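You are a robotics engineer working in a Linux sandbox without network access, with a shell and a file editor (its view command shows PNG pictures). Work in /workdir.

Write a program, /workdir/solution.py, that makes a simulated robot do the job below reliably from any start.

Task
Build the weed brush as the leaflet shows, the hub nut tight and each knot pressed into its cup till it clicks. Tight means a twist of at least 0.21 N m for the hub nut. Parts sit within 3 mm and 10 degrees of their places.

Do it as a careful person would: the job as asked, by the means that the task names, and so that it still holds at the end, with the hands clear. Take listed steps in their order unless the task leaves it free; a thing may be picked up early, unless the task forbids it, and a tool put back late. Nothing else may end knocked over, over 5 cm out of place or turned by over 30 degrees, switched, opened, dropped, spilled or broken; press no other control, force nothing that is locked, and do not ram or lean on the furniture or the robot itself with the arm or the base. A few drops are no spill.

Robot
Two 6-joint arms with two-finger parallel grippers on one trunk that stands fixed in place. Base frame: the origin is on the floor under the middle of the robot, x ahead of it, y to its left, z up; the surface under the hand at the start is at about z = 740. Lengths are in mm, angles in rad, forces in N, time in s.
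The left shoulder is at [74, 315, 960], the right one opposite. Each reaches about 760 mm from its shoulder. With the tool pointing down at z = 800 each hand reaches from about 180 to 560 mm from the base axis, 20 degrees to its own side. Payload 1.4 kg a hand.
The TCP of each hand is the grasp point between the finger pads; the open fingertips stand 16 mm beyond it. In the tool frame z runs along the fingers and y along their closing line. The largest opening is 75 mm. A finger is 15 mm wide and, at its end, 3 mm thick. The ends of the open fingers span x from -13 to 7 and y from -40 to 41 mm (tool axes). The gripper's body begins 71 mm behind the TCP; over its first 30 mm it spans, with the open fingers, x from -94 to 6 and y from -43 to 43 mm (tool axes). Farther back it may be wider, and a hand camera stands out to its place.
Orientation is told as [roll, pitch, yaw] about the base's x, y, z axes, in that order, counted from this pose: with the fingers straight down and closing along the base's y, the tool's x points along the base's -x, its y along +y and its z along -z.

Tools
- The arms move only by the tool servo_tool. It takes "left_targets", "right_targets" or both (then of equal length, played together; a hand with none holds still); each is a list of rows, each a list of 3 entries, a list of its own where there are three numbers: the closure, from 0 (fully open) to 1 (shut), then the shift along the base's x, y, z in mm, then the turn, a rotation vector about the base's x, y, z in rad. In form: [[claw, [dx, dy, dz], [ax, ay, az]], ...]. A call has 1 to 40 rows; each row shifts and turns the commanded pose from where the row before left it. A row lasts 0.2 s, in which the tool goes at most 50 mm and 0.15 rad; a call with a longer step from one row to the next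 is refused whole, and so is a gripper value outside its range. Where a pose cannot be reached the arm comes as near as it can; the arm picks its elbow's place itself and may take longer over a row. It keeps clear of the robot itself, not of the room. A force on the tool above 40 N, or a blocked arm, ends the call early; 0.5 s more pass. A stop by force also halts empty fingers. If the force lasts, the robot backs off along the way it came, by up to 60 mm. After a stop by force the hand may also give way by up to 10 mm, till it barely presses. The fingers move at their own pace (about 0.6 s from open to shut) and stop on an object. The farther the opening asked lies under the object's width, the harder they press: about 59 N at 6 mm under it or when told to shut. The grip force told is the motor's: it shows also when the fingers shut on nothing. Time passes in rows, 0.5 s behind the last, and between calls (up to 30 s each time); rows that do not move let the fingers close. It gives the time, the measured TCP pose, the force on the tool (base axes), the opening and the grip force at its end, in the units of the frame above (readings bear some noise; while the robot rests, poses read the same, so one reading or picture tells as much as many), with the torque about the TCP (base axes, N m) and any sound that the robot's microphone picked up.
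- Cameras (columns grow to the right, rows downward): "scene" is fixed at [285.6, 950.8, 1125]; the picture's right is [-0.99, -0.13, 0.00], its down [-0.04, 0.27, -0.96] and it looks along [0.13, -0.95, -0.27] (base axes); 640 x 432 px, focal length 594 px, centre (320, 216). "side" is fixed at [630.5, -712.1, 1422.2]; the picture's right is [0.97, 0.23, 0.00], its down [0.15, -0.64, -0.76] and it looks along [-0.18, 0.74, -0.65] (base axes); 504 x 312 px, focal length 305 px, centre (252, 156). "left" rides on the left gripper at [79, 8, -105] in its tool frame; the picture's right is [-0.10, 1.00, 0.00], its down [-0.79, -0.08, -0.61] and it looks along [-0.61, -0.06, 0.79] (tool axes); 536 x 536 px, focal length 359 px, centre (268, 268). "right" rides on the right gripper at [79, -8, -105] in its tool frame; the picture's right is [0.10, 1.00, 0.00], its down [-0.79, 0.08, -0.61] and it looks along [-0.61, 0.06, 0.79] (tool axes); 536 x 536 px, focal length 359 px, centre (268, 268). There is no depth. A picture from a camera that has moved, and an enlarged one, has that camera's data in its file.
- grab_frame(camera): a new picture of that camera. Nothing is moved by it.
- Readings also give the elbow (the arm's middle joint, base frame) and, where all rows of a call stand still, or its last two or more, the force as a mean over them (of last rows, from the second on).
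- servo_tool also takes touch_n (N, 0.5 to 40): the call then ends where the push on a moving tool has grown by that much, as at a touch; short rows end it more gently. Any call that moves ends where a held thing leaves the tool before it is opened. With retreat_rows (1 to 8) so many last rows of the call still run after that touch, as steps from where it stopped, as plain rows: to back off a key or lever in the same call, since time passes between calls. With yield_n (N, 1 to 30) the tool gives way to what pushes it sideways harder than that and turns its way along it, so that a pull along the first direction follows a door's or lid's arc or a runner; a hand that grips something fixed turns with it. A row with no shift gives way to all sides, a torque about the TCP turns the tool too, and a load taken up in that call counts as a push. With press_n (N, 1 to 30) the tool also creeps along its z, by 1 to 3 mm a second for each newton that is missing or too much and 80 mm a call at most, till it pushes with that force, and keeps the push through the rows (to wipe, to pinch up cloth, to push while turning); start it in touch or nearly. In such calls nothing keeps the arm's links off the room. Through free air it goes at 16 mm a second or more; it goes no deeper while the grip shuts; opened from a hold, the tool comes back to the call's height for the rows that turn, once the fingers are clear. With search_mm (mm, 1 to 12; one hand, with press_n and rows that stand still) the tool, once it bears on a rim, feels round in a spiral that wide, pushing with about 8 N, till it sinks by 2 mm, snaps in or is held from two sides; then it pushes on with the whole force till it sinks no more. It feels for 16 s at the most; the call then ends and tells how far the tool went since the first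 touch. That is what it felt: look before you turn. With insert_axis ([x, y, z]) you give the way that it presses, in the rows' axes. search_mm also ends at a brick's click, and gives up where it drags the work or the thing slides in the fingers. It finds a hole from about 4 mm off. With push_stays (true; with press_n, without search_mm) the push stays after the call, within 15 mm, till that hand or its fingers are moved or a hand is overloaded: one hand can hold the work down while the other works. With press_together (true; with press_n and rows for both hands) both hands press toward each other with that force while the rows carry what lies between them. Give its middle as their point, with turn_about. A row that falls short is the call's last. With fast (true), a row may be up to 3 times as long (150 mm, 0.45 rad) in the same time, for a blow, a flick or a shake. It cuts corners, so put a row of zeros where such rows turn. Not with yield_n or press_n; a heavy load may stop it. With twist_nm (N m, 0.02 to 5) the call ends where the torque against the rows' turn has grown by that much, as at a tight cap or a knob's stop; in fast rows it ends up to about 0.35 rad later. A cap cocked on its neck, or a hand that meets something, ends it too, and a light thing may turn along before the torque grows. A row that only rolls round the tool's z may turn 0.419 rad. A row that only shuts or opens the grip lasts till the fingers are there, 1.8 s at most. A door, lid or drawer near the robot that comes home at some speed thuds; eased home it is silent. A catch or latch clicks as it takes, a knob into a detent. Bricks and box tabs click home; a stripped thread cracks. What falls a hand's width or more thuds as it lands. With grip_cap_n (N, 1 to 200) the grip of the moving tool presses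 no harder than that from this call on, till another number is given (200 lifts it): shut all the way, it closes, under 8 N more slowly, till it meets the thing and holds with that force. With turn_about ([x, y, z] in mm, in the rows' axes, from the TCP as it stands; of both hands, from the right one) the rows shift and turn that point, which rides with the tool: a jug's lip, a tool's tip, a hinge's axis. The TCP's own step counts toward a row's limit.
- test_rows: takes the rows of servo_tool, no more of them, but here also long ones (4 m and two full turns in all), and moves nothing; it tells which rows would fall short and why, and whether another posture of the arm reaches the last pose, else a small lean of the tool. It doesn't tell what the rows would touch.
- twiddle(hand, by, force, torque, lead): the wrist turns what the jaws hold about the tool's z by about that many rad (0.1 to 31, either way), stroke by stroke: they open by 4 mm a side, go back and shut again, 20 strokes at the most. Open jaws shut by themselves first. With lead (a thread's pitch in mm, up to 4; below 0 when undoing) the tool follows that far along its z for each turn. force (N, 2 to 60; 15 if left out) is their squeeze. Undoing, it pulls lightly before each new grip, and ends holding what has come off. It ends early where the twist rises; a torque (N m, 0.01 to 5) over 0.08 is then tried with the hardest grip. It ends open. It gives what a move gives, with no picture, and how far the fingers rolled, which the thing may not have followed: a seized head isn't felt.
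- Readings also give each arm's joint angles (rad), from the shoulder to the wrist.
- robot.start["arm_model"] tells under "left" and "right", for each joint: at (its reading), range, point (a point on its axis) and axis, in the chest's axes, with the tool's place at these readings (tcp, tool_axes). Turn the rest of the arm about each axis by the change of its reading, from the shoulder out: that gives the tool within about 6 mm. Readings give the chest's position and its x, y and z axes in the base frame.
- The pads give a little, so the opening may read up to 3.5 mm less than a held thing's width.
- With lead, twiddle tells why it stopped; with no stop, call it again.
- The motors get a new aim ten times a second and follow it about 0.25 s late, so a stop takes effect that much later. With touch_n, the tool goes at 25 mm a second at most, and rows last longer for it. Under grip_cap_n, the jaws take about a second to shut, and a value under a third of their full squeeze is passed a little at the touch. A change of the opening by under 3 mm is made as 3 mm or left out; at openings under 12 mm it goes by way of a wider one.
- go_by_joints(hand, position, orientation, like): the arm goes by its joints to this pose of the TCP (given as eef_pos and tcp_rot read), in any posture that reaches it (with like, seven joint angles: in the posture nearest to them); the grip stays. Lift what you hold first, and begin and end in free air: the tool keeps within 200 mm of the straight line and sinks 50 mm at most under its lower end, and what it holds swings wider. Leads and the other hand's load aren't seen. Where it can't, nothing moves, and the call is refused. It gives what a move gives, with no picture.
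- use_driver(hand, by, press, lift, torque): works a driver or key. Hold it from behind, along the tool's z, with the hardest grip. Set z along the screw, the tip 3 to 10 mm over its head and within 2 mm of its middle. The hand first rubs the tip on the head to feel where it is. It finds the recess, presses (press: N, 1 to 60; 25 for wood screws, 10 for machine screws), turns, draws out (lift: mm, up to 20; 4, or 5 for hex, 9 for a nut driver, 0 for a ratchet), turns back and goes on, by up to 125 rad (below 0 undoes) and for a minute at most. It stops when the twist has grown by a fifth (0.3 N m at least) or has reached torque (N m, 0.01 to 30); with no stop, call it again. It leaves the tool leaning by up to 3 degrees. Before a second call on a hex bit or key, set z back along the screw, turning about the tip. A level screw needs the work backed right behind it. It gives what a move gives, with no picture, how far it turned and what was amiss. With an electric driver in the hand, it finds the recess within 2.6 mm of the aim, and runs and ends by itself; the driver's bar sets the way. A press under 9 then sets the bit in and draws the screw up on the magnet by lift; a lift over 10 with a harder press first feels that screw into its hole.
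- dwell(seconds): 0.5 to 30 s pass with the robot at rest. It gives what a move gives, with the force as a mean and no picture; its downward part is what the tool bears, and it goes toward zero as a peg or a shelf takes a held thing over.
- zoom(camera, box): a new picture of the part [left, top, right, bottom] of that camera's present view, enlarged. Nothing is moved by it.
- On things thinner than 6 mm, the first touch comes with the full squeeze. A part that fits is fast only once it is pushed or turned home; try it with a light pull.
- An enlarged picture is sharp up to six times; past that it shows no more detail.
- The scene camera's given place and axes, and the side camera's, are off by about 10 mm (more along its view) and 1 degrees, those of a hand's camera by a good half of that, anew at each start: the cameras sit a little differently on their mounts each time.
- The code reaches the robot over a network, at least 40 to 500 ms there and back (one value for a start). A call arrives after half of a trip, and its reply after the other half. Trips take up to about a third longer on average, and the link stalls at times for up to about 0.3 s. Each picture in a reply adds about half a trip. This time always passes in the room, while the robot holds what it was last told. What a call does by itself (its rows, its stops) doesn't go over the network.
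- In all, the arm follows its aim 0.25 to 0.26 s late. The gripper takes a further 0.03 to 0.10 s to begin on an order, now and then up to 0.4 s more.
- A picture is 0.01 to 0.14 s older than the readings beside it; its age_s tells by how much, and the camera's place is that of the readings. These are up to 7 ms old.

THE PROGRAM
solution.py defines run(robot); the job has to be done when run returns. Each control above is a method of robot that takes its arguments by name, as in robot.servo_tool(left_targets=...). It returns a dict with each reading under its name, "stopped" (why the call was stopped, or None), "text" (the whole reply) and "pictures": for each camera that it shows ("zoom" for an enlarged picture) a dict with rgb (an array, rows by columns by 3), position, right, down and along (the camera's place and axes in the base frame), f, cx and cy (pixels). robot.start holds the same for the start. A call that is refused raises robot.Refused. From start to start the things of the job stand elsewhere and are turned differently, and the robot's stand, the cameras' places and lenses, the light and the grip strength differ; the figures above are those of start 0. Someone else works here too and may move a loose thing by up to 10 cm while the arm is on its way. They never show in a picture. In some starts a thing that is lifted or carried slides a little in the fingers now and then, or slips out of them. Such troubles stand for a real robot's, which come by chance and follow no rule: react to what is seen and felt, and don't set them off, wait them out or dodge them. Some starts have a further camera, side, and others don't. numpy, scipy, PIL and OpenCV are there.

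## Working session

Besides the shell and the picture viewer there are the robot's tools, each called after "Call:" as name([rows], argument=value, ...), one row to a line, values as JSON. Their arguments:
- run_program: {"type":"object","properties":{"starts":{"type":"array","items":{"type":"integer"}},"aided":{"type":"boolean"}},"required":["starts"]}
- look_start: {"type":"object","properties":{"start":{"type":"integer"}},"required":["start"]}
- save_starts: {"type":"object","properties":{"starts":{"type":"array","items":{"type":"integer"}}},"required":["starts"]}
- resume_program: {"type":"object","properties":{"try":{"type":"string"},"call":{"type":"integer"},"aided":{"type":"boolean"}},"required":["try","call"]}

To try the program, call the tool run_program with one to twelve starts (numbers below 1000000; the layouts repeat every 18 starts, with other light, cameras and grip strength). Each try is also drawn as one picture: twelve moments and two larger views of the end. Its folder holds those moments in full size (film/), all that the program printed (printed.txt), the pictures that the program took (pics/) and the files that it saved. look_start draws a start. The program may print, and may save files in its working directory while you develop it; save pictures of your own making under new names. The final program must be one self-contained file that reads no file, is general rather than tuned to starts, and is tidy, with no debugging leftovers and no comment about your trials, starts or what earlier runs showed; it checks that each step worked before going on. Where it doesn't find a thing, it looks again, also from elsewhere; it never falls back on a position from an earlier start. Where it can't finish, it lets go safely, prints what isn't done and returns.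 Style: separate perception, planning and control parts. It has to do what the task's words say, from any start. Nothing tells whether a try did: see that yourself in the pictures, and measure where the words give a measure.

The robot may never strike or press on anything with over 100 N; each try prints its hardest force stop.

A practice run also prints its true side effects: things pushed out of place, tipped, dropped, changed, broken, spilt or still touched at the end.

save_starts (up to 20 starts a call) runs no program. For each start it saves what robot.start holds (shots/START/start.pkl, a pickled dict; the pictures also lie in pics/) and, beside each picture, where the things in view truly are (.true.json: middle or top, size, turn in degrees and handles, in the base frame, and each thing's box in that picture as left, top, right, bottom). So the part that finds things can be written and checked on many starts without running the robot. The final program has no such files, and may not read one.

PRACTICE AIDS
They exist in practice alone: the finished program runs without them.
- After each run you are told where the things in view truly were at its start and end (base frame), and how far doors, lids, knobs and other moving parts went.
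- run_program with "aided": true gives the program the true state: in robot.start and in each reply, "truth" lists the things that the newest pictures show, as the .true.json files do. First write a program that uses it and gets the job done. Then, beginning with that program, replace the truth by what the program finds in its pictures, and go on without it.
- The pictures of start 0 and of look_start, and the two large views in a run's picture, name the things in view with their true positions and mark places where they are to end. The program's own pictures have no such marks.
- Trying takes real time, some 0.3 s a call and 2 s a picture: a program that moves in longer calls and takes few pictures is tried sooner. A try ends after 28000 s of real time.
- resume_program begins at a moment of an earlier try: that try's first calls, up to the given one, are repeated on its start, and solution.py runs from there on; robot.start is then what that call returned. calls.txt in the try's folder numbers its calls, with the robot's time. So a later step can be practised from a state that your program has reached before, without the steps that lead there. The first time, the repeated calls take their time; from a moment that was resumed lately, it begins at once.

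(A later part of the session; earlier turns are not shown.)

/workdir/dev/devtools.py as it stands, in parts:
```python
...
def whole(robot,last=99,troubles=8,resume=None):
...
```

```bash
cd /workdir && cat src/30_parts.py
```

```text
# ---- the parts: what a picture shows, and how well a part's pose explains it ----------

EDGE, STREAK, GRAIN, STEEL, BRASS = range(5)
FULL_CUE = (0.45, 0.6, 1.0, 0.5, 1.0)
CUE_STEPS = np.float32(8000)


class Cues:
    """What each pixel of a view tells: sharp edges, the bristles' grain and streaks, and the metals' colours."""

    def __init__(self, view, near):
        self.view, self.scale = view, max(view.scale_at(near), 2.0)
        self.visible = (view.own_hand(1.5) == 0).astype(np.float32)
        logs = self.logs()
        red, green, blue = np.moveaxis(logs, -1, 0)
        light = logs.mean(-1)
        relief = self.shaped(light, cv2.MORPH_CLOSE, 3.2) - self.shaped(light, cv2.MORPH_OPEN, 3.2)
        noise = min(np.percentile(relief[self.visible > 0], 30), 0.03)
        relief = self.shaped(self.shaped(relief, cv2.MORPH_CLOSE, 1.5), cv2.MORPH_OPEN, 3.5)
        whiteness = np.clip((self.shaped(logs.min(-1), cv2.MORPH_CLOSE, 2.0) - np.log(205)) / 0.12, 0, 1)
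        relief *= 1 + 2.2 * self.shaped(whiteness, cv2.MORPH_OPEN, 6.0)
        grain = np.clip((relief - 2 * noise) / (0.09 + 2 * noise), 0, 1)
        glare = self.shaped(self.shaped(np.clip((view.rgb.min(-1) - 236.0) / 12, 0, 1).astype(np.float32),
                                        cv2.MORPH_CLOSE, 1.5), cv2.MORPH_OPEN, 6.0)
        grain = np.maximum(grain, 0.9 * glare)
        tones = np.stack([light, 2 * (blue - red), 2 * (green - (red + blue) / 2)], -1)
        dx, dy = (cv2.Sobel(tones, -1, *order) * (self.scale / 8) for order in ((1, 0), (0, 1)))
        power, cosine, sine = dx ** 2 + dy ** 2 + 1e-9, dx ** 2 - dy ** 2, 2 * dx * dy
        sharp = self.shaped(np.sqrt(power.sum(-1)), cv2.MORPH_TOPHAT, 3.0)
        edge = sharp / (sharp + 0.08 + 3 * noise) * (1 - self.shaped(grain, cv2.MORPH_ERODE, 3.0)) / power.sum(-1)
        streak = grain / (power[..., 0] + 0.001 * (1.01 - glare))
        steel = np.tanh((blue - red - cv2.GaussianBlur(blue - red, (0, 0), 9 * self.scale)) / 0.2)
        brass = np.clip((green - blue - 0.6 * (red - green) - 0.3) / 0.3, -1, 1)
        oriented = [cosine.sum(-1) * edge, sine.sum(-1) * edge, cosine[..., 0] * streak, sine[..., 0] * streak]
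        self.layers = [(np.stack(layers, -1) * CUE_STEPS).astype(np.int16) for layers in (oriented, [grain, steel, brass])]
        self.blurred = {}

    def logs(self):
        return self.view.logs(max(0.22 * self.scale, 0.55))

    def shaped(self, image, operation, size):
        """A morphological operation with a disc so many mm wide."""
        disc = cv2.getStructuringElement(cv2.MORPH_ELLIPSE, (int(size * self.scale) | 1,) * 2)
        return cv2.morphologyEx(image, operation, disc)

    def at(self, pixels, blur):
        """The layers at pixels, blurred by so many mm, and whether the pixels show the scene."""
        step = max(int(blur * self.scale / 1.4), 1)
        if blur not in self.blurred:
            self.blurred[blur] = [cv2.GaussianBlur(image, (0, 0), blur * self.scale)[::step, ::step].copy()
                                  for image in self.layers]
        return *(sample(image, pixels / step) / CUE_STEPS for image in self.blurred[blur]), self.shows(pixels)

    def shows(self, pixels):
        return sample(self.visible, pixels) * self.view.inside(pixels)

    def colours_at(self, points):
        pixels = self.view.project(points)
        return sample(self.logs(), pixels)[self.shows(pixels) > 0.5] if len(points) else points

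    def behind(self, bodies):
        """These cues without what some bodies, each given by its corners, cover."""
        rest = copy.copy(self)
        rest.visible = self.visible * (self.view.cover(bodies) == 0)
        return rest

    def of(self, part, bench, unlisted=()):
        """These cues without the racks and the parts that stand between the camera and a part."""
        eye = self.view.eye
        return self.behind(bench.racks_before(part, eye) + [
            other.surface(61) for other in [*bench.parts, *unlisted] if other is not part
            and np.linalg.norm(other.at(0.8 * other.length) - eye) < np.linalg.norm(part.middle - eye) - 25])


class Probes:
    """Points on and round a part where a picture must show a certain cue.

    They are given in axes that turn with the viewer: across the part, toward the viewer and along the part.
    """

    def __init__(self, widest, contrast=1.0):
        self.widest, self.contrast = widest, contrast
        self.rows = []

    def add(self, cue, weight, level, points, tangents, normals, other=None, flat=False):
        """A group of probes that share a weight; they count where the cue passes a level."""
        points = np.reshape(points, (-1, 3))
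        for row in zip(points, *(np.broadcast_to(part, points.shape) for part in
                                 (tangents, normals, normals if other is None else other))):
            self.rows.append(np.r_[np.concatenate(row), cue, weight / len(points), level, flat])
        table = np.array(self.rows, np.float32)
        self.points, self.tangents, self.normals, self.other = np.split(table[:, :12], 4, axis=1)
        self.cue, self.weight, self.level, self.flat = table[:, 12:].T
        self.ideal = np.where(self.weight > 0, np.array(FULL_CUE)[self.cue.astype(int)], self.level - 0.2)

    def rim(self, weight, height, radius, cap, count=14):
        outward, tangents = ring(np.arange(count) * 360 / count + 5)
        self.add(EDGE, weight, 0.05, radius * outward + height * UP, tangents, outward, cap * UP if cap else None)

    def flanks(self, cue, weight, level, heights, radii):
        points = [[sign * radius, 0, height] for sign in (1, -1) for height, radius in np.broadcast(heights, radii)]
        self.add(cue, weight, level, points, UP, np.zeros(3))

    def face(self, cue, weight, level, height, radii, cap):
        points = np.concatenate([radius * ring(np.arange(0, 360, 45) + 7 * radius)[0] for radius in radii])
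        self.add(cue, weight, level, points + height * UP, [1, 0, 0], cap * UP, flat=True)

    def seen(self, cosine):
        """Each probe's weight for viewers at angles to the part's axis, given by their cosines."""
        sine = np.sqrt(np.maximum(1 - cosine ** 2, 1e-6))
        toward = np.stack([0 * sine, sine, cosine], -1)
        facing = np.maximum(toward @ self.normals.T, toward @ self.other.T)
        length = np.sqrt(np.maximum(1 - (toward @ self.tangents.T) ** 2, 0))
        share = np.where(self.flat > 0, np.maximum(facing, 0), length * np.clip(1 + 8 * facing, 0, 1))
        height, radius = self.widest
        travel = (height - self.points[:, 2]) * (sine / np.maximum(cosine, 0.01))[:, None]
        behind = np.hypot(self.points[:, 0], self.points[:, 1] + travel) - radius
        return self.weight * share * np.where(self.points[:, 2] < height - 2, np.clip(1 + behind / 2, 0, 1), 1)


def ring(degrees):
    """Outward and tangential directions round the z axis."""
    cosine, sine = np.cos(np.multiply(degrees, DEG)), np.sin(np.multiply(degrees, DEG))
    return np.c_[cosine, sine, 0 * sine], np.c_[-sine, cosine, 0 * sine]


def knot_probes(edges, steel):
    """edges and steel weigh the ferrule's outline and its colour."""
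    probes = Probes((61, 13))
    outline = ([24, 61], [7, 13])
    grid = np.array(list(itertools.product(np.linspace(26.5, 57.5, 7), np.linspace(25, 155, 6))))
    outward = ring(grid[:, 1])[0]
    points = (np.interp(grid[:, :1], *outline) - 0.5) * outward + grid[:, :1] * UP
    for cue, weight, level in ((STREAK, 4.0, 0.25), (GRAIN, 4.0, 0.6)):
        probes.add(cue, weight, level, points, unit(UP + 0.16 * outward), unit(outward - 0.16 * UP), flat=True)
    probes.face(GRAIN, 6.0, 0.6, 59.5, (4, 8, 11.5), 1)
    around = np.linspace(30, 58, 5)
    probes.flanks(GRAIN, -1.5, 0.2, around, np.interp(around, *outline) + 3)
    outward, tangents = ring(np.arange(0, 360, 22.5) + 11)
    probes.add(GRAIN, -3.0, 0.25, 16 * outward + 62.5 * UP, tangents, -np.sign(outward[:, 1:2]) * UP)
    heights = np.linspace(2, 22, 6)
    probes.flanks(EDGE, edges, 0.15, heights, 7)
    probes.flanks(STEEL, steel, 0.1, heights, 5.8)
    probes.flanks(STEEL, -steel, -0.1, heights, 8.2)
    probes.rim(edges, 0.2, 6.8, -1)
    probes.rim(0.6 * edges, 24, 7, 0)
    grid = np.array(list(itertools.product(np.linspace(1.5, 22, 5), (70, 110))))
    outward, tangents = ring(grid[:, 1])
    for cue, weight, level in ((GRAIN, -1.5, 0.1), (STEEL, 0.53 * steel, 0.15)):
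        probes.add(cue, weight, level, 7 * outward + grid[:, :1] * UP, tangents, outward, flat=True)
    return probes


def hub_probes():
    probes = Probes((15, 22), 1.9)
    probes.rim(6.0, 15, 21.8, 1, 28)
    probes.rim(3.0, 0, 22, -1, 20)
    probes.flanks(EDGE, 1.0, 0.05, (4, 8, 12), 22)
    outward, tangents = ring(np.arange(0, 360, 15) + 4)
    probes.add(EDGE, 4.0, 0.05, 9.6 * outward + 15 * UP, tangents, UP)
    probes.face(GRAIN, -2.0, 0.15, 15, (14, 18.5), 1)
    probes.face(BRASS, -0.5, -0.8, 15, (16,), 1)
    return probes


def nut_probes():
    probes = Probes((21, 15), 1.7)
    probes.rim(5.0, 21, 14.8, 1, 24)
    probes.rim(2.0, 0, 15, -1, 20)
    probes.rim(1.0, 9, 15, 0, 16)
    probes.flanks(EDGE, 1.5, 0.05, (11, 15, 19), 15)
    outward, tangents = ring(np.arange(0, 360, 30))
    for height, cap in ((21, 1), (0, -1)):
        probes.add(EDGE, 3.0, 0.05, 4 * outward + height * UP, tangents, cap * UP)
        probes.face(BRASS, 1.0, 0.0, height, (8, 12), cap)
    grid = np.array(list(itertools.product((12, 18), (40, 70, 110, 140))))
    outward, tangents = ring(grid[:, 1])
    probes.add(BRASS, 1.5, 0.0, 15 * outward + grid[:, :1] * UP, tangents, outward, flat=True)
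    return probes


PROBES = {"knot": knot_probes(2.5, 1.5), "hub": hub_probes(), "nut": nut_probes()}
# In the air a ferrule mirrors the disc, so its colour tells little.
HELD_PROBES = {**PROBES, "knot": knot_probes(4.0, 0.3)}


def evidence(shape, feet, axes, cues, blur, buried=0.0, table=PROBES):
    """For poses of a part: the sum of what speaks for each in some pictures, and the most that could have.

    The part is hidden from its foot up to the height buried.
    """
    probes = table[shape]
    total, most = np.zeros(len(feet)), np.zeros(len(feet))
    middles = feet + axes * OUTLINES[shape][-1, 0] / 2
    exposed = probes.points[:, 2] >= np.broadcast_to(buried, len(feet))[:, None]
    for cue in cues:
        view = cue.view
        rows = np.flatnonzero(view.inside(view.project(middles), -20 * cue.scale))
        if not len(rows):
            continue
        toward, axis = unit(view.eye - middles[rows]), axes[rows]
        sideways = unit(np.cross(toward, axis))
        frame = (np.stack([sideways, np.cross(axis, sideways), axis], 1) @ view.camera[:3, :3]).astype(np.float32)
        points = probes.points @ frame + ((feet[rows] - view.eye) @ view.camera[:3, :3]).astype(np.float32)[:, None]
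        tangents = probes.tangents @ frame
        flat = points[..., :2] / np.maximum(points[..., 2:], 1)
        x, y = np.moveaxis(tangents[..., :2] - flat * tangents[..., 2:], -1, 0)
        oriented, plain, shown = cue.at(flat * view.focal + view.centre.astype(np.float32), blur)
        square = x ** 2 + y ** 2 + 1e-9
        cosine, sine = (y ** 2 - x ** 2) / square, -2 * x * y / square
        values = np.select([probes.cue == EDGE, probes.cue == STREAK, probes.cue == GRAIN, probes.cue == STEEL],
                           [(oriented[..., 0] * cosine + oriented[..., 1] * sine) * (1 + blur),
                            oriented[..., 2] * cosine + oriented[..., 3] * sine, plain[..., 0], plain[..., 1]],
                           plain[..., 2])
        sharpness = np.clip((view.focal / points[:, :1, 2] - 1.1) / 0.7, 0.05, 1)
        weights = probes.seen((toward * axis).sum(1)) * shown * exposed[rows] * sharpness
        total[rows] += (weights * (values - probes.level)).sum(1)
        most[rows] += probes.contrast * weights @ (probes.ideal - probes.level)
    return total, most


def in_socket(bench, feet, axes):
    """Whether knots stand in a rack's hole or a cup."""
    apart = np.linalg.norm(feet[:, None, :2] - bench.marks[:, :2], axis=2).min(1)
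    return (apart < 5) & (axes[:, 2] > 0.95)


def settled(bench, shape, feet, axes):
    """The poses of plain rest near given ones: standing on an end, or lying on what carries both halves."""
    length = OUTLINES[shape][-1, 0]
    middles = feet + axes * length / 2
    stations = np.linspace(-length / 2, length / 2, 10)
    flat = unit(axes * [1, 1, 0])
    lowest = bench.level(middles + stations[:, None, None] * flat).T + np.interp(stations + length / 2, *OUTLINES[shape].T)
    first, second = np.array(list(itertools.product(range(5), range(5, 10)))).T
    slopes = (lowest[:, second] - lowest[:, first]) / (stations[second] - stations[first])
    heights = lowest[:, first] - slopes * stations[first]
    slope = np.clip(np.take_along_axis(slopes, heights.argmax(1)[:, None], 1), -0.6, 0.6)
    standing = abs(axes[:, 2:]) > 0.7
    axes = np.where(standing, np.sign(axes[:, 2:]) * UP, unit(flat + slope * UP))
    ground = bench.level(middles + 0.7 * OUTLINES[shape][0, 1] * ring(np.arange(0, 360, 60))[0][:, None]).max(0)
    if shape == "knot":
        ground = np.where(in_socket(bench, middles, axes) & (ground > BOARD_Z + 11), BOARD_Z, ground)
    middles[:, 2] = np.where(standing[:, 0], ground + length / 2, heights.max(1))
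    return middles - axes * length / 2, axes


def restless(bench, shape, feet, axes):
    """A penalty for poses in which a part would float or lie inside the bench."""
    heights = np.linspace(0, OUTLINES[shape][-1, 0], 6)[:, None, None]
    down = axes * axes[:, 2:] - UP
    down /= np.maximum(np.linalg.norm(down, axis=1, keepdims=True), 0.2)
    gap = bench.support(feet + heights * axes + np.interp(heights, *OUTLINES[shape].T) * down).min(0)
    if shape == "knot":
        perched = (axes[:, 2] > 0.7) & (feet[:, 2] > BOARD_Z + 6)
        gap = np.where(in_socket(bench, feet, axes), np.minimum(feet[:, 2] - BOARD_Z, 0), gap + 3 * perched)
    return np.minimum(0.05 * np.minimum(gap + 0.5, 0) ** 2, 3) + 0.8 * (1 - np.exp(-(np.maximum(gap - 0.5, 0) / 4) ** 2))


def climb(score, part, spread, rest=None, rounds=7, count=90):
    """A part's pose of the highest score near its present one, by sampling ever closer.

    spread is the first width in (mm, rad); rest turns any poses into those that are allowed.
    """
    random = np.random.default_rng(0)
    basis = np.array(across(part.axis))
    mean, root = np.zeros(5), np.diag([spread[0]] * 3 + [spread[1]] * 2)

    def poses(x):
        axes = unit(part.axis + x[:, 3:] @ basis)
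        feet = part.middle - axes * part.length / 2 + x[:, :3]
        return rest(feet, axes) if rest else (feet, axes)

    for _ in range(rounds):
        steps = random.standard_normal((count // 2, 5)) @ root.T
        trials = mean + np.r_[steps, -steps]
        best = trials[np.argsort(-score(*poses(trials)))[:count // 7]]
        root = np.linalg.cholesky(0.75 * (best - mean).T @ (best - mean) / len(best) + 0.15 * root @ root.T)
< truncated lines 281-310 >
...cues, part.middle, -35)
    rest = None if freely else functools.partial(settled, bench, part.shape)
    for blur, spread in ((1.5, (2.0, 0.1)), (0.5, (0.8, 0.04))):
        part = climb(resting_score(bench, part.shape, cues, blur), part, spread, rest, 7 if freely else 4)
    return part


def level_spots(bench, step):
    """Points on the board and on the table round it."""
    x, y = np.meshgrid(np.arange(-236, 146, step), np.arange(-470, 471, step))
    spots = carry(bench.board, np.c_[x.ravel(), y.ravel(), np.zeros(x.size)])
    spots[:, 2] = bench.level(spots)
    return spots[(bench.surroundings(spots) > -12) & (np.linalg.norm(spots - bench.disc[:3, 3], axis=1) > 25)]


def spots_near(bench, point, radius):
    spots = level_spots(bench, 3.0)
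    return spots[np.linalg.norm(spots[:, :2] - point[:2], axis=1) < radius]


def pooled(points, cues, layer, blur):
    """A plain layer's mean at points, over the views that show them."""
    total, count = np.zeros(len(points)), np.zeros(len(points))
    for cue in cues:
        _, plain, shown = cue.at(cue.view.project(points), blur)
        total += plain[:, layer] * shown
        count += shown
    return total / (count + 0.05)


def trial_poses(bench, shape, cues, spots):
    """Poses of plain rest at spots that are worth a closer look."""
    if shape != "knot":
        if shape == "nut":
            spots = spots[pooled(spots + 18 * UP, cues, 2, 2.0) > -0.5]
        return spots, np.tile(UP, (len(spots), 1))
    holes = bench.marks[len(CUPS):] - RACK_THICKNESS * UP
    holes = holes[cdist(holes[:, :2], spots[:, :2]).min(1) < 5]
    standing = np.r_[holes, spots[pooled(spots + 56 * UP, cues, 0, 3.0) > 0.6]]
    heads = spots[::2][(pooled(spots[::2] + 10 * UP, cues, 0, 3.0) > 0.6) & (bench.others(spots[::2] + 10 * UP) > 0)]
    headings = ring(np.arange(0, 360, 15))[0]
    feet = np.r_[standing, (heads[:, None] - 45 * headings).reshape(-1, 3)]
    return feet, np.r_[np.tile(UP, (len(standing), 1)), np.tile(headings, (len(heads), 1))]


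def overlap(first, second):
    """How deep two parts lie in each other."""
    return -min(a.distance(np.r_[b.surface(4.0, 16), b.at(np.linspace(0, b.length, 8))]).min()
                for a, b in ((first, second), (second, first)))


def find_parts(bench, shape, cues, spots, tries):
    """Rival poses of parts of a shape that pictures show at spots, and that the bench doesn't list."""
    feet, axes = trial_poses(bench, shape, cues, spots)
    if not len(feet):
        return []
    score = resting_score(bench, shape, cues, 1.5)
    chunks = [settled(bench, shape, feet[rows], axes[rows]) for rows in np.array_split(range(len(feet)), len(feet) // 1000 + 1)]
    feet, axes = map(np.concatenate, zip(*chunks))
    scores = np.concatenate([score(*chunk) for chunk in chunks])
    middles = feet + axes * OUTLINES[shape][-1, 0] / 2
    scores[bench.others(middles) < 0] = 0
    found = []
    while scores.max() > 0.3 and len(found) < tries:
        best = scores.argmax()
        part = refined(bench, Part(shape, feet[best], axes[best]), cues)
        part.clearness = quality(bench, part, cues)
        found.append(part)
        scores[(np.linalg.norm(middles - middles[best], axis=1) < 14) & (axes @ axes[best] > 0.8)] = 0
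        if part.clearness > 0.55:
            scores[part.distance(middles) < 3] = 0
    return [part for part in found if part.clearness > 0.28]


# Redness and lightness of the bristles against the wood, as logarithms.
TONES = {"white": (-0.2, -0.02), "brown": (0.3, -0.73), "black": (-0.33, -1.15)}


def note_colour(bench, knot, cues):
    """Adds what pictures show of a knot's colour to what was seen of it before."""
    bristles = knot.at(np.linspace(52 if knot.axis[2] > 0.7 else 38, 58, 5))[:, None] + 4 * ring(np.arange(0, 360, 60))[0]
    wood = knot.middle + np.concatenate([radius * ring(np.arange(0, 360, 10))[0] for radius in (28, 40, 55, 75)])
    wood[:, 2] = bench.level(wood)
    wood = wood[(wood[:, 2] >= BOARD_Z) & (np.linalg.norm(wood - bench.disc[:3, 3], axis=1) > DISC_RADIUS + 8)]
    for cue in cues:
        own, reference = cue.colours_at(bristles.reshape(-1, 3)), cue.colours_at(wood)
        if len(own) > 25 and len(reference) > 15:
            red, green, blue = np.median(own, 0) - np.median(reference, 0)
            knot.tones += ((red - blue, (red + green + blue) / 3),)
    if knot.tones:
        tone = np.median(knot.tones, 0)
        knot.colour = min(TONES, key=lambda colour: np.linalg.norm((tone - TONES[colour]) / (0.14, 0.2)))


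def hexagon_corner(hub, cues):
    """The direction of a corner of the hub's six-sided hole."""
    plane = np.array(across(hub.axis))
    angles = np.arange(0, 60, 0.5)
    outward, tangents = (directions[:, :2] @ plane for directions in ring(np.add.outer(angles, np.arange(30, 360, 60)).ravel()))
    sides = hub.at(hub.length) + outward * np.linspace(7, 10.5, 15)[:, None, None] + tangents * np.linspace(-3.2, 3.2, 7)[:, None, None, None]
    total = np.zeros(len(angles))
    for cue in cues:
        light = cue.logs().mean(-1)
        inside, outside = (cue.view.project(sides + step * outward) for step in (-0.3, 0.3))
        change = (sample(light, outside) - sample(light, inside)) * cue.shows(outside)
        total += np.sqrt(abs(change.mean(0)).max(0)).reshape(len(angles), 6).sum(1)
    return ring([angles[ndimage.gaussian_filter1d(total, 4, mode="wrap").argmax()]])[0][0, :2] @ plane


def refit(bench, part, cues):
    """Fits a resting part anew: its pose, in which plain rest goes before any other, and its colour or its hexagon."""
    fit = refined(bench, part, cues)
    clearness = quality(bench, fit, cues)
    if clearness < 0.55:
        free = max((refined(bench, guess, cues, freely=True) for guess in (part, fit)), key=lambda pose: quality(bench, pose, cues))
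        if 0.83 * quality(bench, free, cues) - 0.05 > clearness:
            fit, clearness = free, 0.9 * quality(bench, free, cues)
    part.foot, part.axis, part.clearness = fit.foot, fit.axis, clearness
    if part.shape == "knot":
        note_colour(bench, part, cues)
    if part.shape == "hub":
        part.corner = hexagon_corner(part, showing(cues, part.middle))


def review_patch(bench, views, spots, shapes):
    """Checks the listed parts at some spots, and gives the rival poses of further ones."""
    cues = []
    for view in views:
        shown = spots[view.inside(view.project(spots), 10)]
        if len(shown) > 0.02 * len(spots):
            cues.append(Cues(view, shown.mean(0) + 10 * UP))
    for part in [part for part in bench.parts if not part.fitted and cdist([part.middle[:2]], spots[:, :2]).min() < 4]:
        clear = [cue.of(part, bench) for cue in showing(cues, part.middle, 5)]
        if resting_evidence(bench, part.shape, part.foot[None], part.axis[None], clear, 0.5)[1][0] > 2.2:
            refit(bench, part, clear)
            if part.clearness < 0.33:
                bench.parts.remove(part)
    found = [part for shape in shapes for part in find_parts(bench, shape, cues, spots, 28 if shape == "knot" else 5)]
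    found = without_rivals(found, bench.parts)
    for part in found:
        refit(bench, part, [cue.of(part, bench, found) for cue in showing(cues, part.middle, -35)])
    return found


def without_rivals(parts, listed):
    """The clearest of some parts that lie neither in each other nor in listed ones."""
    kept = []
    for part in sorted(parts, key=lambda part: -part.clearness):
        if all(overlap(part, other) < 5.5 for other in kept + listed if np.linalg.norm(part.middle - other.middle) < 70):
            kept.append(part)
    return kept


def review(bench, views, spots):
    """Brings the bench's list of loose parts up to date with what pictures show of some spots."""
    shapes = [shape for shape in COUNTS if shape == "knot" or not bench.listed(shape)]
    patches = np.array_split(spots, len(spots) // 5000 + 1)
    found = [part for patch in patches for part in review_patch(bench, views, patch, shapes)]
    for part in without_rivals(found, bench.parts):
        missing = COUNTS[part.shape] - len(bench.listed(part.shape))
        if part.clearness > 0.3 if missing > 0 else part.shape == "knot" and part.clearness > 0.5:
            bench.parts.append(part)


# ---- what a hand holds, and where it is to go -----------------------------------------

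def slipped(part, pivot, closing):
    """Feet and axes of the poses to which a part may have slid and turned between pads that close along a line."""
    angle, along, aside = (grid.reshape(-1, 1) for grid in np.meshgrid(
        np.arange(-60, 61, 6) * DEG, np.arange(-12, 13, 4), np.arange(-6, 7, 3)))
    axes = np.cos(angle) * part.axis + np.sin(angle) * np.cross(closing, part.axis)
    return part.at(pivot) + (along - pivot) * axes + aside * np.cross(closing, axes), axes


def seen_in_hand(guess, pivot, closing, cues):
    """A held part's pose from pictures, and how clearly it shows there; pivot is the height at which it is held."""
    def score(blur, feet, axes):
        shift = np.linalg.norm(feet + pivot * axes - guess.at(pivot), axis=1) / 1.5
        tilt = np.linalg.norm(axes - guess.axis, axis=1) / (3 * DEG)
        total = evidence(guess.shape, feet, axes, cues, blur, table=HELD_PROBES)[0]
        return total - 0.25 * np.log1p(shift ** 2) - 0.12 * np.log1p(tilt ** 2)

    def fitted(part):
        for blur, spread in ((3.0, (3.0, 0.05)), (1.5, (1.5, 0.04)), (0.5, (0.8, 0.02)), (0.3, (0.4, 0.01))):
            part = climb(functools.partial(score, blur), part, spread)
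        total, most = evidence(part.shape, part.foot[None], part.axis[None], cues, 0.5, table=HELD_PROBES)
        return part, total[0] / (most[0] + 0.5)

    fits = [fitted(guess)]
    if fits[0][1] < 0.8:
        feet, axes = slipped(guess, pivot, closing)
        best = score(2.0, feet, axes).argmax()
        fits.append(fitted(replace(guess, foot=feet[best], axis=axes[best])))
    return fits[-1] if fits[-1][1] > fits[0][1] + 0.1 else fits[0]


def cup_edges(eye, centre):
    """The edges of a cup that face an eye: points on them, their directions, and the ways to their lighter sides."""
    outward = ring(np.arange(0, 360, 10))[0]
    toward = unit((eye - centre) * [1, 1, 0])
    near, aside = outward[outward @ toward > 0.1], np.cross(toward, UP) * np.repeat([[1], [-1]], 4, axis=0)
    bore = 7.4 * outward - 1.7 * UP
    sight = eye - centre - bore
    bare = np.linalg.norm(bore + 1.7 * sight / sight[:, 2:], axis=1, keepdims=True) < 9
    points = [12.05 * near - 0.35 * UP, 12.4 * near - CUP_HEIGHT * UP,
              12.4 * aside - np.outer(np.tile([3, 5.5, 8, 10.5], 2), UP), np.where(bare, bore, 9 * outward)]
    directions = [np.cross(UP, near), np.cross(UP, near), np.tile(UP, (8, 1)), np.cross(UP, outward)]
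    return centre + np.concatenate(points), np.concatenate(directions), np.concatenate([-near, near, aside, outward])


def cups_shift(view, bench, point, hiding, reach):
    """By how much a picture shows the cups round a point shifted from their listed places, and how clearly, up to 1.

    hiding are further bodies in the way, each given by its corners.
    """
    points, directions, lighter = map(np.concatenate, zip(*(cup_edges(view.eye, cup) for cup in carry(bench.disc, CUPS))))
    pixels, normals = normals_at(view, points, directions)
    normals *= np.sign(((view.project(points + lighter) - pixels) * normals).sum(1, keepdims=True))
    scale, own = view.scale_at(point), view.own_hand(2)
    bodies = [part.surface(4.0) for part in bench.parts]
    bodies = [body[body[:, 2] > point[2] - 16] for body in bodies if body[:, 2].max() > point[2] - 16]
    hidden = cv2.dilate(view.cover(bodies + hiding), np.ones((int(3 * scale) | 1,) * 2)) | own
    shown = view.inside(pixels) & (sample(hidden, pixels) == 0)
    if shown.sum() < 25:
        return np.zeros(3), 0.0
    pixels, normals, apart = pixels[shown], normals[shown], np.linalg.norm((points[shown] - point)[:, :2], axis=1)
    best = np.zeros(2)
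    for blur, span, step, near in ((0.7, reach, 0.5, 70), (0.3, 2.5, 0.1, 25)):
        green = view.logs(max(blur * scale, 0.6))[..., 1]
        slopes = np.stack([cv2.Sobel(green, -1, *order, scale=scale / 8) * (own == 0) for order in ((1, 0), (0, 1))], -1)
        shifts = best + level_grid(np.zeros(3), span, step)[..., :2].reshape(-1, 2)
        spots = pixels + scale * shifts[:, None]
        rise = (sample(slopes, spots) * normals).sum(-1) * view.inside(spots)
        scores = np.average(rise / (abs(rise) + 0.05 / blur), 1, weights=1 / (1 + (apart / near) ** 4))
        best = shifts[(scores - 0.1 * (shifts ** 2).sum(1) / reach ** 2).argmax()]
    shift, sight = view.camera[:3, :2] @ best, unit(point - view.eye)
    levelled = sight * [1, 1, 3]
    return shift - sight * (shift @ levelled) / (sight @ levelled), scores.max()


def disc_motion(view, bench, reach=7.0):
    """The motion that takes the disc from where the bench lists it to where a steep view shows its cups, or None."""
    hidden = view.own_hand(2) | view.cover([part.surface(61) for part in bench.parts])
    places, middle = bench.marks, bench.disc[:3, 3]
    found, pixels = sight_marks(view, places, hidden, reach, range(len(CUPS)))
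    if not len(found):
        return None
    rays = view.rays(pixels)
    seen = view.eye + rays * (middle[2] - view.eye[2]) / rays[:, 2:]
    noise = 0.2 + 0.6 / np.array([[view.scale_at(point)] for point in seen])

    def motion(x):
        return nudged(np.eye(4), np.array([0, 0, x[2] / 100, x[0], x[1], 0]), middle)

    def misfit(x):
        return np.r_[((carry(motion(x), places[found]) - seen) / noise)[:, :2].ravel(), x / (0.4 * reach)]

    return motion(least_squares(misfit, np.zeros(3), loss="soft_l1").x)


def disc_turn(view, bench):
    """The turn of the disc about its middle that best explains where a picture shows empty cups and fitted knots."""
    middle, angles = bench.disc[:3, 3], np.arange(-29, 30) * DEG
    pixels = view.project(level_grid(middle, 130, 1.0))
    visible = (view.inside(pixels) & (sample(view.own_hand(3), pixels) == 0)).astype(np.float32)
    response, share = ring_response(sample(view.logs(0.5)[..., 1], pixels), visible, 1.0)
    response = cv2.dilate(np.clip(response, 0, 0.4) * (share > 0.7), np.ones((5, 5)))
    places = (carry(bench.disc, CUPS) - middle) @ about(2, -angles)
    free = [cup for colour in COLOURS for cup in bench.free_cups(colour)]
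    score = 2.5 * sample(response, places[..., :2] + 130)[:, free].sum(1) - 2 * abs(angles)
    cues = [Cues(view, middle)]
    for cup in sorted(set(range(len(CUPS))) - set(free)):
        feet = middle + places[:, cup] - CUP_DEPTH * UP
        total, most = evidence("knot", feet, np.tile(UP, (len(feet), 1)), cues, 3.0, CUP_DEPTH + 1)
        score += 2 * total / (most + 0.5)
    return nudged(np.eye(4), np.r_[angles[score.argmax()] * UP, 0, 0, 0], middle)
```

```bash
cd /workdir; (timeout 400 ./py tmp/dry.py 29 20 > tmp/dry1.txt 2>&1 & timeout 400 ./py tmp/dry.py 34 > tmp/dry2.txt 2>&1; wait); cat tmp/dry1.txt tmp/dry2.txt | cut -c1-300
```

```text
Traceback (most recent call last):
  File "/workdir/tmp/dry.py", line 67, in <module>
    try: step()
         ~~~~^^
  File "/workdir/dev/lib.py", line 2720, in fit_hub
    self.carry_to(seated_hub(self.bench), HUB_RIM, HEXAGON_HEIGHT, 47)
    ~~~~~~~~~~~~~^^^^^^^^^^^^^^^^^^^^^^^^^^^^^^^^^^^^^^^^^^^^^^^^^^^^^
  File "/workdir/dev/lib.py", line 2711, in carry_to
    hand = self.holder or self.fetch(place, seat)
                          ~~~~~~~~~~^^^^^^^^^^^^^
  File "/workdir/dev/lib.py", line 2703, in fetch
    return self.pick(part, grip)
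           ~~~~~~~~~^^^^^^^^^^^^
  File "/workdir/dev/lib.py", line 2523, in pick
    if not self.close_in(hand, part, self.inspect(hand, part, grip)):
           ~~~~~~~~~~~~~^^^^^^^^^^^^^^^^^^^^^^^^^^^^^^^^^^^^^^^^^^^^
  File "/workdir/dev/lib.py", line 2513, in close_in
    if short > 4 or hand.off(grip.tool) > 7 or not hand.take(part, grip.seat, grip.scant):
                                                   ~~~~~~~~~^^^^^^^^^^^^^^^^^^^^^^^^^^^^^
TypeError: take() takes 3 positional arguments but 4 were given
Traceback (most recent call last):
  File "/workdir/tmp/dry.py", line 67, in <module>
    try: step()
         ~~~~^^
  File "/workdir/dev/lib.py", line 2720, in fit_hub
    self.carry_to(seated_hub(self.bench), HUB_RIM, HEXAGON_HEIGHT, 47)
    ~~~~~~~~~~~~~^^^^^^^^^^^^^^^^^^^^^^^^^^^^^^^^^^^^^^^^^^^^^^^^^^^^^
  File "/workdir/dev/lib.py", line 2711, in carry_to
    hand = self.holder or self.fetch(place, seat)
                          ~~~~~~~~~~^^^^^^^^^^^^^
  File "/workdir/dev/lib.py", line 2698, in fetch
    self.lay_down(self.pick(part, shift))
                  ~~~~~~~~~^^^^^^^^^^^^^
  File "/workdir/dev/lib.py", line 2523, in pick
    if not self.close_in(hand, part, self.inspect(hand, part, grip)):
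           ~~~~~~~~~~~~~^^^^^^^^^^^^^^^^^^^^^^^^^^^^^^^^^^^^^^^^^^^^
  File "/workdir/dev/lib.py", line 2513, in close_in
    if short > 4 or hand.off(grip.tool) > 7 or not hand.take(part, grip.seat, grip.scant):
                                                   ~~~~~~~~~^^^^^^^^^^^^^^^^^^^^^^^^^^^^^
TypeError: take() takes 3 positional arguments but 4 were given
```

```bash
cd /workdir && grep -n "def take" tmp/dry.py && sed -i -E 's/def take\(([a-z]+),([a-z]+),([a-z]+)\)/def take(\1,\2,\3,gently=False)/' tmp/dry.py && grep -n "def take" tmp/dry.py; (timeout 400 ./py tmp/dry.py 29 20 > tmp/dry1.txt 2>&1 & timeout 400 ./py tmp/dry.py 34 > tmp/dry2.txt 2>&1; wait); cat tmp/dry1.txt tmp/dry2.txt | cut -c1-300
```

```text
31:def take(h,p,seat): h.rig.robot.want[h.name]=seat.width-1.3; return _take(h,p,seat)
31:def take(h,p,seat,gently=False): h.rig.robot.want[h.name]=seat.width-1.3; return _take(h,p,seat)
29 pass [0.9 1.2 1.3] x [-40.  10.] sim 1141 calls 469 cpu 40 left [[], [], []] []
20 pass [1.  1.4 2.3] x [-40.  10.] sim 1228 calls 503 cpu 46 left [[], [], []] []
  LAY hub
34 pass [1.5 3.  3.8] x [-40.  10.] sim 1267 calls 534 cpu 28 left [[], [], []] []
```

```bash
cd /workdir && cp solution.py tmp/far_experiment.py && cat > solution.py <<'E'
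import sys; sys.path.insert(0,'/workdir/dev')
from devtools import *
def run(robot): whole(robot,troubles=16)
E
rm -rf tmp/src_035; cp -r src tmp/src_035; cp dev/lib.py tmp/lib_035.py; df -h /workdir | tail -1; du -sh runs
```

```text
/dev/vda        252G  7.2G   75G   9% /
5.3G	runs
```

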